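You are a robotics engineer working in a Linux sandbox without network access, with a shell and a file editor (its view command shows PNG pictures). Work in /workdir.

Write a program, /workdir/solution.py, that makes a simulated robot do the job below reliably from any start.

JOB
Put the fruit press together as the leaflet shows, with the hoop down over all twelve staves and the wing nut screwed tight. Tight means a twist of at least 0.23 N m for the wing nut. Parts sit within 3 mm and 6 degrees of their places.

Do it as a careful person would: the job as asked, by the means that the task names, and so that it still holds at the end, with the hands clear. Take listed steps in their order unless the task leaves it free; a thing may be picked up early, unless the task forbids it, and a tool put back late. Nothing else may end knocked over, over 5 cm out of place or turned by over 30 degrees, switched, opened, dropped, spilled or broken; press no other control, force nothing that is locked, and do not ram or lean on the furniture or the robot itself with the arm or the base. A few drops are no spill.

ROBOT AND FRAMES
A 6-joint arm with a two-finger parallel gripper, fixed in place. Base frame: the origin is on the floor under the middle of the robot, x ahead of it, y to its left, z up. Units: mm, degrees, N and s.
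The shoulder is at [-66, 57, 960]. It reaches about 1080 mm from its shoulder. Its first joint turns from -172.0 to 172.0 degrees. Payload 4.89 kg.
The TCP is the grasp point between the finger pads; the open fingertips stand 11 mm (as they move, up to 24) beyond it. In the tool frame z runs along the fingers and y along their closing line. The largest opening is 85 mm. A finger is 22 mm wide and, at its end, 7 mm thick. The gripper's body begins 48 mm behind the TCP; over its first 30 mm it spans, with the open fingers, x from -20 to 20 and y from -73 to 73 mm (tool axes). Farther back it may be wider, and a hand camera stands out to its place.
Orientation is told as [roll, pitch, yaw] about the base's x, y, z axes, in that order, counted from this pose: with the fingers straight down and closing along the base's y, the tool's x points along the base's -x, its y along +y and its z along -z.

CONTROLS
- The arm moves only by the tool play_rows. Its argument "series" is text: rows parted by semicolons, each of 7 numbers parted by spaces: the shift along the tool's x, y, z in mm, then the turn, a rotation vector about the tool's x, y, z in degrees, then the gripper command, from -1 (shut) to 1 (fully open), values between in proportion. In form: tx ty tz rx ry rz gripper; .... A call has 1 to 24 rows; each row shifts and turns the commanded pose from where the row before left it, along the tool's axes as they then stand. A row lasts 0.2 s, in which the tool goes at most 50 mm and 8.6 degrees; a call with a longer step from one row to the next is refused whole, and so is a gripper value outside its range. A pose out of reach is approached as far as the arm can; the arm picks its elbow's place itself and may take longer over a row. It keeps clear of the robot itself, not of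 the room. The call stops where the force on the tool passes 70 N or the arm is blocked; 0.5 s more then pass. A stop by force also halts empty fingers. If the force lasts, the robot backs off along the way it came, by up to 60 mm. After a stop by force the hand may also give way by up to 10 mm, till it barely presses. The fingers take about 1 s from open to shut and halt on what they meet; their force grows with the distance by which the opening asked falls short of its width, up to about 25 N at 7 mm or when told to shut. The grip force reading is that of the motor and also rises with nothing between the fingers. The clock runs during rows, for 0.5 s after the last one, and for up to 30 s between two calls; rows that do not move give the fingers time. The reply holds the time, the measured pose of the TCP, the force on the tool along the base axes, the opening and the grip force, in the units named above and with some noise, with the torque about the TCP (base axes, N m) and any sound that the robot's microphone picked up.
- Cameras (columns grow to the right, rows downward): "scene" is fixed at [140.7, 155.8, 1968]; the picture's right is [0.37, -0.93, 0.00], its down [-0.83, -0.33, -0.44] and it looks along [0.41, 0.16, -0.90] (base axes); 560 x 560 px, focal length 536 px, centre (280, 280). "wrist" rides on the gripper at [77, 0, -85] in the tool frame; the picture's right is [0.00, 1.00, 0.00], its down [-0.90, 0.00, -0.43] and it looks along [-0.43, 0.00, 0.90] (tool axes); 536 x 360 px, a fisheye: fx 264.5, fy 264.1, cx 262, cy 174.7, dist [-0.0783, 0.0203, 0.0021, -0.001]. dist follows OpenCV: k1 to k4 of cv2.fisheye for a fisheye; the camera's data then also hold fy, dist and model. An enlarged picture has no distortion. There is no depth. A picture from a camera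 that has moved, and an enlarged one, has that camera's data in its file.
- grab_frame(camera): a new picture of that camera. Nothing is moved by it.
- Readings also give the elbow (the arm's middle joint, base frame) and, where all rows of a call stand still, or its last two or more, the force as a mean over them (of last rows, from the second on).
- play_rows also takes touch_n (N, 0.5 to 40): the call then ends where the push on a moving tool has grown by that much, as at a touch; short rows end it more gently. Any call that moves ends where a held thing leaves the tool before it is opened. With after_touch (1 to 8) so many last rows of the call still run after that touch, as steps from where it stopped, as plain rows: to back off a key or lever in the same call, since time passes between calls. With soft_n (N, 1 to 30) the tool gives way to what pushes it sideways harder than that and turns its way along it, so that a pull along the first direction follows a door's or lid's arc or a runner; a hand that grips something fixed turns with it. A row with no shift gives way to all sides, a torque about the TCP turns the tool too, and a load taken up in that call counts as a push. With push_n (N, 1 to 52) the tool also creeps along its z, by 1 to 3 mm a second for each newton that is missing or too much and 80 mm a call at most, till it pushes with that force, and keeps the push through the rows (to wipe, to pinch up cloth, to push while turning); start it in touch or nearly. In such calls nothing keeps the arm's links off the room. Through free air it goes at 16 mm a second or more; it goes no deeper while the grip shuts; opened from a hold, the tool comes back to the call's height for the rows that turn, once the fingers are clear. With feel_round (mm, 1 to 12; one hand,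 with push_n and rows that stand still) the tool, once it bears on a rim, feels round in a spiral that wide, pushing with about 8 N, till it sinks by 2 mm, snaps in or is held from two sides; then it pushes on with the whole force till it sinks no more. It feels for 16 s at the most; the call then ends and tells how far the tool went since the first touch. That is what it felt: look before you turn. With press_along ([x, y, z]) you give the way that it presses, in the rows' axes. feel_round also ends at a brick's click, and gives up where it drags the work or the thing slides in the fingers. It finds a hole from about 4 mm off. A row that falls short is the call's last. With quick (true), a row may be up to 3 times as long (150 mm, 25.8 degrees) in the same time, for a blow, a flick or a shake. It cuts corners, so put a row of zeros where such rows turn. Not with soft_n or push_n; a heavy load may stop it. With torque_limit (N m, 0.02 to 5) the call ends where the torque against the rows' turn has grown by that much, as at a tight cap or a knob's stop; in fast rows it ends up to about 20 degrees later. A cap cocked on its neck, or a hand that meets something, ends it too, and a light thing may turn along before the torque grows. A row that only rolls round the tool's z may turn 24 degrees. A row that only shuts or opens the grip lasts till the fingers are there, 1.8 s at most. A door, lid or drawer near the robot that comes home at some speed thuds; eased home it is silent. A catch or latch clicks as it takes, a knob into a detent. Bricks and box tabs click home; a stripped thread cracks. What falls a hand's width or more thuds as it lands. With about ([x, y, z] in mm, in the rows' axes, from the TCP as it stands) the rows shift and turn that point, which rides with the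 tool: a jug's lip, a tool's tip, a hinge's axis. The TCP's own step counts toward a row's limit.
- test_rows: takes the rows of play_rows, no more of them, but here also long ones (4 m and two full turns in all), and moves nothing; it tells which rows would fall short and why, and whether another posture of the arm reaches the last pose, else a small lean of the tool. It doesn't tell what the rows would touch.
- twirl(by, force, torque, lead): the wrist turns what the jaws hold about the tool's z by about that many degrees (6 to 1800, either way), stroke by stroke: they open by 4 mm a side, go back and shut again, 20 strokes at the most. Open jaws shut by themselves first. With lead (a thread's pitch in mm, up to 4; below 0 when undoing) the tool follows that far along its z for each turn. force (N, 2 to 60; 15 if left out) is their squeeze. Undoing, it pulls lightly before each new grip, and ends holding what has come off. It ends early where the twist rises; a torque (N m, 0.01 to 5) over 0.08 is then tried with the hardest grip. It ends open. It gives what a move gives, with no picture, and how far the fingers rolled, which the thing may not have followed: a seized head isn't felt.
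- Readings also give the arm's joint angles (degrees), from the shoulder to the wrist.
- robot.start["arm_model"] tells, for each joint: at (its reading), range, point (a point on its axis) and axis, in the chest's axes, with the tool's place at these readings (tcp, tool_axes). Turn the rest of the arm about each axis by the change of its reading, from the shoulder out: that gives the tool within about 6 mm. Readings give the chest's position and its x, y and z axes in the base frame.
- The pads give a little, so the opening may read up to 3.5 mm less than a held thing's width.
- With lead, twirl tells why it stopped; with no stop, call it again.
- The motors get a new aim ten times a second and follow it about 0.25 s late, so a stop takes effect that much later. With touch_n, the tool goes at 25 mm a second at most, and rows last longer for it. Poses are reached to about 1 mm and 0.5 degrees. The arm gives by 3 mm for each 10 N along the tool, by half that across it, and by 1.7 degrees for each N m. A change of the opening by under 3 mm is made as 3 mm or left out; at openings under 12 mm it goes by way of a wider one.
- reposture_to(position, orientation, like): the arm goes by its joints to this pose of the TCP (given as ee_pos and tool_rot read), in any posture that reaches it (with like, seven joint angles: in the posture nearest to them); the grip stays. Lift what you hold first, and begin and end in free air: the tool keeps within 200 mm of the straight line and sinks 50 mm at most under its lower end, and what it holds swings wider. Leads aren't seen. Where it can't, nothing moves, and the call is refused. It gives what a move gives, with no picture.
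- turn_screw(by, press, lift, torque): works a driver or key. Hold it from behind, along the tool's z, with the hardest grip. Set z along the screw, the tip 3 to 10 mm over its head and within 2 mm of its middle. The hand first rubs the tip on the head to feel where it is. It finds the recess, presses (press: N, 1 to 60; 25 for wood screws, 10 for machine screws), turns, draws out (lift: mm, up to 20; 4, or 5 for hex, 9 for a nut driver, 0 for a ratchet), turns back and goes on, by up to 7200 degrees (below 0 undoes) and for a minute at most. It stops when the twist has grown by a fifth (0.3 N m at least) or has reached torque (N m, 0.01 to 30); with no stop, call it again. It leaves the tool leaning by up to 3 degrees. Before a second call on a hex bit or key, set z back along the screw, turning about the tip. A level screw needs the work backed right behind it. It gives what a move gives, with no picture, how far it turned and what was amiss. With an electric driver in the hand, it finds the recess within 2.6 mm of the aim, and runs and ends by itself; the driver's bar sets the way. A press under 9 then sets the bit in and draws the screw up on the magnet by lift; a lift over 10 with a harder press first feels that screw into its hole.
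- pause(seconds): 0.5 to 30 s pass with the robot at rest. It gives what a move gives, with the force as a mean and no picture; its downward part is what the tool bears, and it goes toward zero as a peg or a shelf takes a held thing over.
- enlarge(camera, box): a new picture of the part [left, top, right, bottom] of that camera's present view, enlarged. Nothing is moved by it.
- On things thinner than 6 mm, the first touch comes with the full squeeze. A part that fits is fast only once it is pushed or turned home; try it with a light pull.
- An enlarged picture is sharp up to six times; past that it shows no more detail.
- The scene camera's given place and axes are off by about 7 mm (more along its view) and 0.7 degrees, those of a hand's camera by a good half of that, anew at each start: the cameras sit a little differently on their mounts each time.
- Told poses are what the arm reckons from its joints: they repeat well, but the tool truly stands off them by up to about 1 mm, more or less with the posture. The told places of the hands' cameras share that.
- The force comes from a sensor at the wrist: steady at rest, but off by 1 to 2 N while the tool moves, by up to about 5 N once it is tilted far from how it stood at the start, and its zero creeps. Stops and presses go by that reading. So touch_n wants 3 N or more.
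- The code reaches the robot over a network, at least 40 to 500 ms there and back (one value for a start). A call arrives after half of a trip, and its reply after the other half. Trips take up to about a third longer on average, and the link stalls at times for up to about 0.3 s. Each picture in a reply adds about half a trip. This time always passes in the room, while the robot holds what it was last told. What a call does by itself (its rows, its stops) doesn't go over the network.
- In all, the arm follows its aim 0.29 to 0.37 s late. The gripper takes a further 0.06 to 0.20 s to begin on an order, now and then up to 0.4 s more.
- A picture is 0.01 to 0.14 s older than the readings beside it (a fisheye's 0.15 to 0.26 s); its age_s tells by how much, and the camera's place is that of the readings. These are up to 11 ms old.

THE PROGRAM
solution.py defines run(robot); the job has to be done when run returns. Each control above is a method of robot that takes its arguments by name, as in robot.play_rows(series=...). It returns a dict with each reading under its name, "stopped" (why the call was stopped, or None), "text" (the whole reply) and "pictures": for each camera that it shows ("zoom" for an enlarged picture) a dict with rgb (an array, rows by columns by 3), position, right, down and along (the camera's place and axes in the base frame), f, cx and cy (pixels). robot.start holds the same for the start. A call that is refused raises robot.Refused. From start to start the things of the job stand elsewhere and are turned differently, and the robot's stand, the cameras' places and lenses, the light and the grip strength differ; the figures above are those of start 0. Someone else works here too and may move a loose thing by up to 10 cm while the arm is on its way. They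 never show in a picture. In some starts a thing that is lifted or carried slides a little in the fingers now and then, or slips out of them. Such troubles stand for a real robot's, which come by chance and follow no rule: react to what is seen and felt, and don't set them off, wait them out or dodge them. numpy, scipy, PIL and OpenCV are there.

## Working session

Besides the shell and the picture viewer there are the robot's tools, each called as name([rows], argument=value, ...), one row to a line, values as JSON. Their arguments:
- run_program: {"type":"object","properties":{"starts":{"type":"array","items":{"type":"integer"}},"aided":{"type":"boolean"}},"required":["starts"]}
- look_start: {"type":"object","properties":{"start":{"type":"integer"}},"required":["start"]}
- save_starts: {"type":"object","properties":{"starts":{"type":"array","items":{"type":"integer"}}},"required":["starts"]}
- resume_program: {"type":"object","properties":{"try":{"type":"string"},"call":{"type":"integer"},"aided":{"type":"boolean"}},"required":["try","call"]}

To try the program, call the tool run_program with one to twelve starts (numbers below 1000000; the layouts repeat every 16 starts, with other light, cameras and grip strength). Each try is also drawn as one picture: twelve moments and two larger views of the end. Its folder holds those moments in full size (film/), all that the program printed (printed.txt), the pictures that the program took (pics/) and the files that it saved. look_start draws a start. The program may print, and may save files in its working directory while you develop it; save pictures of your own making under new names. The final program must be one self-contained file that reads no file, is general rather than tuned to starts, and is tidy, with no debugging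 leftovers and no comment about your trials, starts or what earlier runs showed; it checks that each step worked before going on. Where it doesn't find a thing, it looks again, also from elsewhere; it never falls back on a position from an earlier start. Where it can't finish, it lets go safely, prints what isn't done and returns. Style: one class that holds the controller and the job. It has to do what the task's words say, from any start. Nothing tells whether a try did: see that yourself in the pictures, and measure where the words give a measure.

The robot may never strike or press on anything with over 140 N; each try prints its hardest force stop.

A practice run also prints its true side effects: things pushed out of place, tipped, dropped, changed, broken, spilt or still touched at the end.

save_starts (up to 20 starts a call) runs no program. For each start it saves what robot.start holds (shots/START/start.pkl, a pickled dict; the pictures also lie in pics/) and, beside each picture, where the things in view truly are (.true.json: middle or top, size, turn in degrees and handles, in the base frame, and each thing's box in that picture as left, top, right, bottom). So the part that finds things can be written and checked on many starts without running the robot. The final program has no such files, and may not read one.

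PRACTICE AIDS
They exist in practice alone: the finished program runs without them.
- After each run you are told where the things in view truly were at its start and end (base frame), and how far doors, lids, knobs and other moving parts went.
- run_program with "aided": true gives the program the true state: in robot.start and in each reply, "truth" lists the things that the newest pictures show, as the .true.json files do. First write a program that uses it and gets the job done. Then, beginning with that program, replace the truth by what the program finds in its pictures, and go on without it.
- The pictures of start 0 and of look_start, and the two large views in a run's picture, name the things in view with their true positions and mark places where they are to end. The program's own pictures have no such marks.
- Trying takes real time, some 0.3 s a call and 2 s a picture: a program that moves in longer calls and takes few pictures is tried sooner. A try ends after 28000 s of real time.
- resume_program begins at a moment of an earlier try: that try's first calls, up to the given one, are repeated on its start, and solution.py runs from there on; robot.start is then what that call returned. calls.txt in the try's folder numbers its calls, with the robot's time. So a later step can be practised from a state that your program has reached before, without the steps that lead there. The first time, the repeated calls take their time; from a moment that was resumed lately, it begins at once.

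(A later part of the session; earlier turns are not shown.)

run_program(starts=[101,102,111,105])

```text
start 101: the program ran to its end; ended at 406 s after 222 calls; force stops 0; side effects: none; picture: runs/020_start101/film.png
truly, at the start (base frame, mm): fruit press pan middle [395.0, 246.0, 1008.0], turned -92.0 degrees; beech stave middle [311.0, 609.0, 962.0], turned -90.0 degrees; beech stave middle [312.0, 552.0, 962.0], turned -90.0 degrees; beech stave middle [312.0, 495.0, 962.0], turned -89.0 degrees; beech stave middle [371.0, 609.0, 962.0], turned -90.0 degrees; beech stave middle [372.0, 552.0, 962.0], turned -89.0 degrees; beech stave middle [372.0, 495.0, 962.0], turned -89.0 degrees; beech stave middle [431.0, 610.0, 962.0], turned -89.0 degrees; beech stave middle [432.0, 553.0, 962.0], turned -89.0 degrees; beech stave middle [432.0, 496.0, 962.0], turned -89.0 degrees; beech stave middle [491.0, 610.0, 962.0], turned -89.0 degrees; beech stave middle [492.0, 553.0, 962.0], turned -89.0 degrees; beech stave middle [492.0, 496.0, 962.0], turned -89.0 degrees; strainer disc middle [319.0, 40.0, 919.0], turned -89.0 degrees; pressing ram middle [296.0, -147.0, 955.0], turned 116.0 degrees; basket hoop middle [476.0, -73.0, 924.0], turned -89.0 degrees
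truly, at the end (base frame, mm): fruit press pan middle [395.0, 246.0, 1008.0], turned -92.0 degrees; beech stave middle [311.0, 609.0, 962.0], turned -90.0 degrees; beech stave middle [312.0, 552.0, 962.0], turned -90.0 degrees; beech stave middle [470.0, 119.0, 905.0], turned 91.0 degrees; beech stave middle [371.0, 609.0, 962.0], turned -90.0 degrees; beech stave middle [372.0, 552.0, 962.0], turned -89.0 degrees; beech stave middle [403.0, 183.0, 994.0], turned 178.0 degrees; beech stave middle [431.0, 610.0, 962.0], turned -89.0 degrees; beech stave middle [432.0, 553.0, 962.0], turned -89.0 degrees; beech stave middle [432.0, 496.0, 962.0], turned -89.0 degrees; beech stave middle [491.0, 610.0, 962.0], turned -89.0 degrees; beech stave middle [492.0, 553.0, 962.0], turned -89.0 degrees; beech stave middle [492.0, 496.0, 962.0], turned -89.0 degrees; strainer disc middle [406.0, 246.0, 951.0], turned -24.0 degrees; pressing ram middle [406.0, 246.0, 990.0], turned -116.0 degrees; basket hoop middle [476.0, -73.0, 924.0], turned -89.0 degrees
asure_held() = True s[0.67,0.72,0.74,0.63,0.54] moved<0.0,0.3,-11.6 y0.2 l0.3>[-0.2  0.2  0.2] w10.0
    #193 track_pan(view44) = True  pan<405.7,245.9,899.6 y178.0 l0.0> s[0.78]
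      #195 t363 play{'touch_n': 6} n8 ok=False <397.5,183.1,1060.9 y-2.3 l25.3> err[-0.1 -0.5 15.4][ 0.2 -0.1  0. ] F[-0.4 -0.2  1.4] M[0.12 0.01 0.08] w10.0
    #195 lower(stave 1,180.00) = True gap0.4
  #195 place(stave 1) = True
  #197 release(10) = None
    #200 track_pan(view45) = True  pan<405.8,245.9,899.5 y177.8 l0.0> s[0.77]
  #200 locate(stave 1) = <403.3,183.9,954.0 y-2.2 l2.1> s0.80 rel<-0.1,-0.1,12.5 y-0.0 l2.1>
    #202 approach stave<403.3,183.9,954.0 y-2.2 l2.1>s1.00 (0, 25) room 10.0 <393.2,183.8,1110.7 y-2.0 l27.2> q[ 12.9 -31.1 127.3 122.5  97.   13.2]
      #204 t377 play{'touch_n': 5} n4 ok=True <393.8,183.9,1060.3 y-2.5 l27.2> err[-0.2 -0.4 -0.3][-0.4  0.1 -0.2] F[-0.2 -0.7  0.7] M[0.09 0.02 0.11] w28.1
    #206 grasp(stave<403.3,183.9,954.0 y-2.2 l2.1>s1.00,ns,0) = True w10.0
  #206 retake(stave 1,<403.3,183.9,954.0 y-2.2 l2.1>) = True
  #206 t380 real549 > place(stave 1)
    #208 bring(stave 1) = 180.00
    #209 measure_held() = True s[0.68,0.72,0.73,0.60,0.52] moved<0.1,0.1,-11.6 y0.1 l0.3>[-0.1  0.3  0.1] w10.0
    #210 track_pan(view47) = True  pan<406.0,246.0,899.5 y178.0 l0.0> s[0.79]
      #212 t392 play{'touch_n': 6} n8 ok=False <398.1,183.9,1078.2 y-2.5 l25.5> err[ 0.4  0.3 33.5][-0.4  0.2  0.1] F[-0.3 -1.  -0.6] M[0.11 -0.08 0.11] w10.0
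      #213 measure_held() = True s[0.61,0.61,0.53,0.57,0.56] moved<0.2,0.2,-1.9 y-0.0 l0.0>[ 0.  0. -0.] w10.0
      #215 t396 play{'touch_n': 6} n4 ok=False <400.1,182.9,1064.6 y-2.3 l25.3> err[-0.4 -0.4 18. ][ 0.  -0.   0.1] F[-1.4 -0.5 -3. ] M[0.07 -0.09 0.18] w10.0
      #216 t397 play{'touch_n': 12} n3 ok=False <399.4,183.4,1061.4 y-2.3 l25.1> err[-0.7  0.5  9.8][-0.1 -0.2  0. ] F[-5.4 -0.8 -4.9] M[0.12 0.10 0.16] w10.0
    #216 lower(stave 1,180.00) = True gap-0.3
  #216 place(stave 1) = True
  #218 release(10) = None
    #221 track_pan(view49) = True  pan<405.8,245.7,899.6 y177.8 l0.0> s[0.76]
  #221 locate(stave 1) = <403.3,183.5,953.7 y-2.2 l2.1> s0.79 rel<-0.1,-0.3,12.1 y-0.0 l2.1>
Stopped: the stave 1 could not be seated. Not done: stave 1, stave 2, stave 3, stave 4, stave 5, stave 6, stave 7, stave 8, stave 9, stave 10, stave 11, stave 12, hoop, block 1, block 2, block 3, washer, wing nut, tightening the wing nut.
#222 withdraw() = None
END real 585.0525543689728 sim 405.6 calls 222 pics 50 min j1 -38.9

start 102: the program ran to its end; ended at 1365 s after 730 calls; force stops 0; side effects: none; picture: runs/020_start102/film.png
truly, at the start (base frame, mm): fruit press pan middle [572.0, 354.0, 1008.0], turned -176.0 degrees; beech stave middle [465.0, 712.0, 962.0], turned -90.0 degrees; beech stave middle [465.0, 655.0, 962.0], turned -90.0 degrees; beech stave middle [465.0, 598.0, 962.0], turned -90.0 degrees; beech stave middle [525.0, 712.0, 962.0], turned -90.0 degrees; beech stave middle [525.0, 655.0, 962.0], turned -90.0 degrees; beech stave middle [525.0, 598.0, 962.0], turned -90.0 degrees; beech stave middle [585.0, 712.0, 962.0], turned -90.0 degrees; beech stave middle [585.0, 655.0, 962.0], turned -90.0 degrees; beech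 stave middle [585.0, 598.0, 962.0], turned -90.0 degrees; beech stave middle [645.0, 712.0, 962.0], turned -90.0 degrees; beech stave middle [645.0, 655.0, 962.0], turned -90.0 degrees; beech stave middle [645.0, 598.0, 962.0], turned -90.0 degrees; strainer disc middle [434.0, 128.0, 919.0], turned -88.0 degrees; pressing ram middle [421.0, -26.0, 955.0], turned 11.0 degrees; basket hoop middle [623.0, 29.0, 924.0], turned -90.0 degrees
truly, at the end (base frame, mm): fruit press pan middle [572.0, 354.0, 1008.0], turned -178.0 degrees; beech stave middle [627.0, 313.0, 994.0], turned -118.0 degrees; beech stave middle [544.0, 288.0, 994.0], turned 152.0 degrees; beech stave middle [511.0, 340.0, 994.0], turned -88.0 degrees; beech stave middle [602.0, 398.0, 994.0], turned 152.0 degrees; beech stave middle [605.0, 291.0, 994.0], turned -148.0 degrees; beech stave middle [520.0, 310.0, 994.0], turned 122.0 degrees; beech stave middle [540.0, 395.0, 994.0], turned -148.0 degrees; beech stave middle [625.0, 376.0, 994.0], turned 122.0 degrees; beech stave middle [575.0, 281.0, 994.0], turned -178.0 degrees; beech stave middle [518.0, 372.0, 994.0], turned -118.0 degrees; beech stave middle [570.0, 405.0, 994.0], turned -178.0 degrees; beech stave middle [634.0, 345.0, 994.0], turned -88.0 degrees; strainer disc middle [573.0, 343.0, 951.0], turned -51.0 degrees; pressing ram middle [573.0, 344.0, 990.0], turned 28.0 degrees; basket hoop middle [573.0, 343.0, 1048.0], turned -60.0 degrees
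 t1247 play{'torque_limit': 0.12} n9 ok=True <571.6,341.4,1127.9 y-42.5 l0.4> err[-0.8 -0.4  0.3][-0.   0.4 -0.2] F[ 2.4 -9.3  1.2] M[-0.28 -0.18 0.09] w28.1
  #677 spin(<572.4,341.8,1129.6 y-9.3 l0.0>,32.99) = False Mz0.01 <568.6,344.1,1128.5 y137.8 l0.5>
  #679 release(44) = None
    #682 track_pan(view147) = True  pan<569.7,342.1,898.7 y93.5 l0.0> s[0.69]
  #682 locate(wing nut) = <569.2,341.8,1101.8 y137.5 l0.0> s0.70 rel<-0.3,0.5,4.1 y43.9 l0.0>
  #685 t1274 play{'touch_n': 5} n4 ok=True <567.6,346.7,1128.8 y137.7 l0.4> err[-2.1  4.6 -0.8][-0.2  0.3  0.2] F[-0.5 -0.3  0.2] M[-0.02 -0.01 0.04] w44.0
    #687 t1280 play{'torque_limit': 0.12} n9 ok=True <569.0,341.8,1128.5 y-42.5 l0.5> err[-0.7 -0.3  0.9][-0.3  0.4 -0.2] F[  2.1 -10.8   3.7] M[-0.46 -0.06 0.08] w28.1
    #691 t1291 play{'torque_limit': 0.12} n9 ok=True <568.9,345.0,1128.2 y-42.0 l0.2> err[-0.8  2.9  0.6][0.  0.2 0.3] F[ -1.4 -10.2   3.6] M[-0.21 -0.18 0.06] w28.1
    #695 t1302 play{'torque_limit': 0.12} n9 ok=True <567.6,345.8,1127.3 y-41.8 l0.1> err[-2.1  3.7 -0.3][-0.  -0.1  0.5] F[-5.1 -0.2  1.4] M[-0.06 0.00 0.05] w28.1
    #699 t1312 play{'torque_limit': 0.12} n9 ok=True <569.3,344.9,1127.7 y-42.1 l0.4> err[-0.4  2.8  0.1][ 0.2 -0.4  0.2] F[-2.9  7.3  1.7] M[0.05 0.15 0.06] w28.1
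      #703 play_rows stopped=stopped in row 9: the torque grew by the amount asked; the commanded pose is now the measured one {}
    #703 t1322 play{'torque_limit': 0.12} n9 ok=False <571.4,342.0,1128.2 y-8.7 l0.4> err[ 1.7 -0.1  0.6][ 0.2 -0.3 33.6] F[-2.5  0.2 -0.5] M[0.11 0.13 0.00] w27.8
  #703 spin(<569.7,342.1,1129.6 y137.5 l0.0>,179.77) = True Mz0.00 <571.4,342.0,1128.2 y-8.7 l0.4>
  #705 release(44) = None
    #708 track_pan(view148) = True  pan<572.6,341.9,898.6 y93.0 l0.0> s[0.70]
  #708 locate(wing nut) = <572.5,341.7,1097.2 y-174.6 l0.0> s0.70 rel<-0.2,0.1,-0.5 y92.4 l0.0>
  #711 t1336 play{'touch_n': 5} n4 ok=True <573.3,341.8,1129.8 y9.4 l0.4> err[ 0.7 -0.1  0.2][-0.1  0.4  4. ] F[-0.8  0.5 -0.6] M[-0.15 -0.06 0.04] w43.7
  #724 twist(0.04,136.73) = True Mz0.52 <572.9,341.9,1129.8 y-44.1 l0.4>
  #726 release(44) = None
    #729 track_pan(view149) = True  pan<572.5,341.6,898.7 y92.2 l0.0> s[0.78]
  #729 locate(wing nut) = <572.3,341.4,1097.2 y154.8 l0.0> s0.74 rel<-0.2,0.2,-0.5 y62.7 l0.0>
#729 tighten(wing nut,<572.2,341.6,1107.3 y170.7 l0.0>) = None
The press is assembled and its wing nut is tight.
#730 withdraw() = None
END real 2163.652653694153 sim 1364.9 calls 730 pics 150 min j1 -40.7

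start 111: the program ran to its end; ended at 512 s after 253 calls; force stops 0; side effects: none; picture: runs/020_start111/film.png
truly, at the start (base frame, mm): fruit press pan middle [464.0, 215.0, 1008.0], turned -90.0 degrees; beech stave middle [358.0, 557.0, 962.0], turned -89.0 degrees; beech stave middle [359.0, 500.0, 962.0], turned -89.0 degrees; beech stave middle [360.0, 443.0, 962.0], turned -89.0 degrees; beech stave middle [418.0, 558.0, 962.0], turned -89.0 degrees; beech stave middle [419.0, 501.0, 962.0], turned -89.0 degrees; beech stave middle [420.0, 444.0, 962.0], turned -89.0 degrees; beech stave middle [478.0, 559.0, 962.0], turned -89.0 degrees; beech stave middle [479.0, 502.0, 962.0], turned -89.0 degrees; beech stave middle [480.0, 445.0, 962.0], turned -89.0 degrees; beech stave middle [538.0, 560.0, 962.0], turned -89.0 degrees; beech stave middle [539.0, 503.0, 962.0], turned -89.0 degrees; beech stave middle [540.0, 446.0, 962.0], turned -89.0 degrees; strainer disc middle [368.0, -12.0, 919.0], turned -89.0 degrees; pressing ram middle [337.0, -178.0, 955.0], turned -112.0 degrees; basket hoop middle [525.0, -124.0, 924.0], turned -89.0 degrees
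truly, at the end (base frame, mm): fruit press pan middle [464.0, 215.0, 1008.0], turned -90.0 degrees; beech stave middle [358.0, 557.0, 962.0], turned -89.0 degrees; beech stave middle [359.0, 500.0, 962.0], turned -89.0 degrees; beech stave middle [495.0, 72.0, 905.0], turned 85.0 degrees; beech stave middle [418.0, 558.0, 962.0], turned -89.0 degrees; beech stave middle [419.0, 501.0, 962.0], turned -89.0 degrees; beech stave middle [475.0, 153.0, 995.0], turned -180.0 degrees; beech stave middle [478.0, 559.0, 962.0], turned -89.0 degrees; beech stave middle [479.0, 502.0, 962.0], turned -89.0 degrees; beech stave middle [479.0, 445.0, 962.0], turned -89.0 degrees; beech stave middle [538.0, 559.0, 962.0], turned -89.0 degrees; beech stave middle [539.0, 502.0, 962.0], turned -89.0 degrees; beech stave middle [539.0, 445.0, 962.0], turned -89.0 degrees; strainer disc middle [475.0, 215.0, 951.0], turned -7.0 degrees; pressing ram middle [474.0, 215.0, 990.0], turned -36.0 degrees; basket hoop middle [525.0, -124.0, 924.0], turned -89.0 degrees
6.1,154.4,1104.4 y0.5 l26.0> q[  3.5 -23.  123.8 126.7  91.1   2.8]
      #222 t450 play{'touch_n': 5} n4 ok=True <465.5,154.4,1054.6 y0.5 l26.0> err[0.1 0.2 0.1][ 0.4 -0.3  0.2] F[ 0.3 -0.7 -1.1] M[0.12 -0.07 0.03] w28.0
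    #224 grasp(stave<473.2,154.2,947.8 y0.1 l1.3>s1.00,ns,0) = True w10.0
  #224 retake(stave 1,<473.2,154.2,947.8 y0.1 l1.3>) = True
  #224 t454 real655 > place(stave 1)
    #226 bring(stave 1) = 180.00
    #227 measure_held() = True s[0.61,0.73,0.60,0.59,0.47] moved<1.1,0.4,-6.4 y-0.0 l0.7>[-0.7 -0.1 -0. ] w10.0
    #228 track_pan(view53) = True  pan<473.8,216.2,899.2 y-179.8 l0.0> s[0.75]
      #230 t468 play{'touch_n': 6} n8 ok=False <468.6,152.5,1055.1 y1.0 l24.3> err[ 0.6 -0.1 15.4][ 0.5 -0.2  0.2] F[ 0.2 -1.3  0.5] M[0.07 -0.04 0.03] w10.0
    #230 lower(stave 1,180.00) = True gap0.4
  #230 place(stave 1) = True
  #232 release(10) = None
    #235 track_pan(view54) = True  pan<473.6,216.1,899.4 y-179.6 l0.0> s[0.73]
  #235 locate(stave 1) = <473.6,154.4,948.0 y0.4 l1.6> s0.71 rel<-0.4,0.3,6.6 y-0.0 l1.6>
    #237 approach stave<473.6,154.4,948.0 y0.4 l1.6>s1.00 (0, 25) room 8.6 <465.1,155.1,1104.8 y0.3 l26.7> q[  4.2 -23.2 124.1 127.5  92.    3.4]
      #239 t484 play{'touch_n': 5} n4 ok=True <464.0,155.5,1054.5 y0.3 l26.7> err[-1.4  0.8 -0.2][-0.1  0.2 -0.1] F[ 0.5 -0.4 -0.2] M[0.08 0.02 -0.01] w28.0
    #241 grasp(stave<473.6,154.4,948.0 y0.4 l1.6>s1.00,ns,0) = True w10.0
  #241 retake(stave 1,<473.6,154.4,948.0 y0.4 l1.6>) = True
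  #241 t488 real697 > place(stave 1)
    #243 bring(stave 1) = 180.00
    #244 measure_held() = True s[0.58,0.66,0.63,0.59,0.45] moved<0.5,0.8,-6.3 y-0.1 l0.5>[-0.5 -0.  -0.1] w10.0
    #245 track_pan(view56) = True  pan<473.9,216.3,899.4 y-179.8 l0.0> s[0.76]
      #247 t502 play{'touch_n': 6} n8 ok=False <466.8,153.8,1054.9 y-0.2 l25.4> err[-0.1  0.7 15.5][-0.3  0.3 -0.3] F[-0.2 -0.9  0.5] M[0.10 -0.08 0.03] w10.0
    #247 lower(stave 1,180.00) = True gap0.5
  #247 place(stave 1) = True
  #249 release(10) = None
    #252 track_pan(view57) = True  pan<473.7,216.1,899.4 y-179.9 l0.0> s[0.72]
  #252 locate(stave 1) = <473.5,154.3,948.9 y0.1 l1.6> s0.70 rel<-0.4,0.2,7.5 y-0.0 l1.6>
Stopped: the stave 1 could not be seated. Not done: stave 1, stave 2, stave 3, stave 4, stave 5, stave 6, stave 7, stave 8, stave 9, stave 10, stave 11, stave 12, hoop, block 1, block 2, block 3, washer, wing nut, tightening the wing nut.
#253 withdraw() = None
END real 726.8573265075684 sim 511.8 calls 253 pics 58 min j1 -54.5

start 105: the program ran to its end; ended at 781 s after 382 calls; force stops 0; side effects: none; picture: runs/020_start105/film.png
truly, at the start (base frame, mm): fruit press pan middle [546.0, 300.0, 1008.0], turned -90.0 degrees; beech stave middle [458.0, 663.0, 962.0], turned -90.0 degrees; beech stave middle [458.0, 606.0, 962.0], turned -90.0 degrees; beech stave middle [459.0, 549.0, 962.0], turned -90.0 degrees; beech stave middle [518.0, 663.0, 962.0], turned -90.0 degrees; beech stave middle [518.0, 606.0, 962.0], turned -90.0 degrees; beech stave middle [519.0, 549.0, 962.0], turned -90.0 degrees; beech stave middle [578.0, 664.0, 962.0], turned -90.0 degrees; beech stave middle [578.0, 607.0, 962.0], turned -90.0 degrees; beech stave middle [579.0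, 550.0, 962.0], turned -90.0 degrees; beech stave middle [638.0, 664.0, 962.0], turned -90.0 degrees; beech stave middle [638.0, 607.0, 962.0], turned -90.0 degrees; beech stave middle [639.0, 550.0, 962.0], turned -90.0 degrees; strainer disc middle [464.0, 94.0, 919.0], turned -90.0 degrees; pressing ram middle [425.0, -63.0, 955.0], turned 78.0 degrees; basket hoop middle [621.0, -19.0, 924.0], turned -90.0 degrees
truly, at the end (base frame, mm): fruit press pan middle [546.0, 300.0, 1008.0], turned -90.0 degrees; beech stave middle [587.0, 354.0, 995.0], turned 150.0 degrees; beech stave middle [611.0, 270.0, 994.0], turned -119.0 degrees; beech stave middle [557.0, 239.0, 994.0], turned -180.0 degrees; beech stave middle [518.0, 663.0, 962.0], turned -90.0 degrees; beech stave middle [610.0, 332.0, 994.0], turned -60.0 degrees; beech stave middle [588.0, 247.0, 994.0], turned -150.0 degrees; beech stave middle [578.0, 664.0, 962.0], turned -90.0 degrees; beech stave middle [578.0, 607.0, 962.0], turned -90.0 degrees; beech stave middle [619.0, 300.0, 994.0], turned -89.0 degrees; beech stave middle [638.0, 664.0, 962.0], turned -90.0 degrees; beech stave middle [638.0, 607.0, 962.0], turned -90.0 degrees; beech stave middle [638.0, 550.0, 962.0], turned -90.0 degrees; strainer disc middle [557.0, 300.0, 951.0], turned -119.0 degrees; pressing ram middle [557.0, 300.0, 990.0], turned 87.0 degrees; basket hoop middle [621.0, -19.0, 924.0], turned -90.0 degrees
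5) room 4.4 <579.8,353.9,1103.4 y-29.8 l25.7> q[ 30.   12.   89.7 116.6 111.2  57.3]
      #351 t717 play{'touch_n': 5} n4 ok=True <579.9,353.9,1053.1 y-29.8 l25.7> err[-0.8  0.3 -0. ][-0.3  0.   0. ] F[-0.8  1.3  0.4] M[-0.09 -0.04 -0.06] w28.1
    #353 grasp(stave<588.0,353.3,946.4 y150.3 l1.9>s1.00,ns,180) = True w9.9
  #353 retake(stave 6,<588.0,353.3,946.4 y150.3 l1.9>) = True
  #353 t721 real957 > place(stave 6)
    #355 bring(stave 6) = -30.00
    #356 measure_held() = True s[0.60,0.63,0.54,0.50,0.42] moved<0.4,0.3,-4.7 y-0.1 l0.2>[-0.2 -0.1 -0.1] w9.9
    #357 track_pan(view79) = True  pan<557.2,299.5,899.6 y-179.7 l0.0> s[0.83]
      #359 t735 play{'touch_n': 6} n8 ok=False <582.4,356.9,1053.3 y-29.6 l25.3> err[-0.5  0.  15. ][ 0.2  0.2 -0.2] F[0.5 2.2 0.9] M[-0.05 -0.15 -0.07] w9.9
    #359 lower(stave 6,-30.00) = True gap0.0
  #359 place(stave 6) = True
  #361 release(10) = None
    #364 track_pan(view80) = True  pan<557.5,299.5,899.7 y-179.3 l0.0> s[0.76]
  #364 locate(stave 6) = <587.7,353.4,946.7 y150.7 l2.1> s0.74 rel<0.1,0.2,5.1 y0.0 l2.1>
    #366 approach stave<587.7,353.4,946.7 y150.7 l2.1>s1.00 (180, 25) room 3.9 <580.3,354.3,1103.6 y-29.4 l25.3> q[ 29.8  12.   89.6 116.5 110.6  56.9]
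      #368 t753 play{'touch_n': 5} n4 ok=True <580.2,353.5,1053.6 y-29.4 l25.3> err[-0.   0.2  0.1][-0.3 -0.4  0.1] F[-0.7  1.3  0.5] M[-0.09 -0.03 -0.05] w28.1
    #370 grasp(stave<587.7,353.4,946.7 y150.7 l2.1>s1.00,ns,180) = True w9.9
  #370 retake(stave 6,<587.7,353.4,946.7 y150.7 l2.1>) = True
  #370 t757 real998 > place(stave 6)
    #372 bring(stave 6) = -30.00
    #373 measure_held() = True s[0.74,0.75,0.55,0.51,0.41] moved<-0.3,-0.1,-5.4 y-0.1 l0.3>[-0.3  0.2 -0.1] w9.9
    #374 track_pan(view82) = True  pan<557.5,299.6,899.5 y-179.6 l0.0> s[0.80]
      #376 t771 play{'touch_n': 6} n8 ok=False <584.2,357.2,1053.7 y-29.8 l24.3> err[ 0.4  0.3 14.8][-0.4 -0.1  0.1] F[0.5 1.6 1.1] M[-0.06 -0.17 -0.04] w9.9
    #376 lower(stave 6,-30.00) = True gap-0.2
  #376 place(stave 6) = True
  #378 release(10) = None
    #381 track_pan(view83) = True  pan<557.8,299.8,899.8 y-179.6 l0.0> s[0.77]
  #381 locate(stave 6) = <588.1,353.6,946.6 y150.4 l2.1> s0.79 rel<0.3,0.2,4.8 y0.0 l2.1>
Stopped: the stave 6 could not be seated. Not done: stave 6, stave 7, stave 8, stave 9, stave 10, stave 11, stave 12, hoop, block 1, block 2, block 3, washer, wing nut, tightening the wing nut.
#382 withdraw() = None
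END real 1026.3773036003113 sim 781.1 calls 382 pics 84 min j1 -47.4
```

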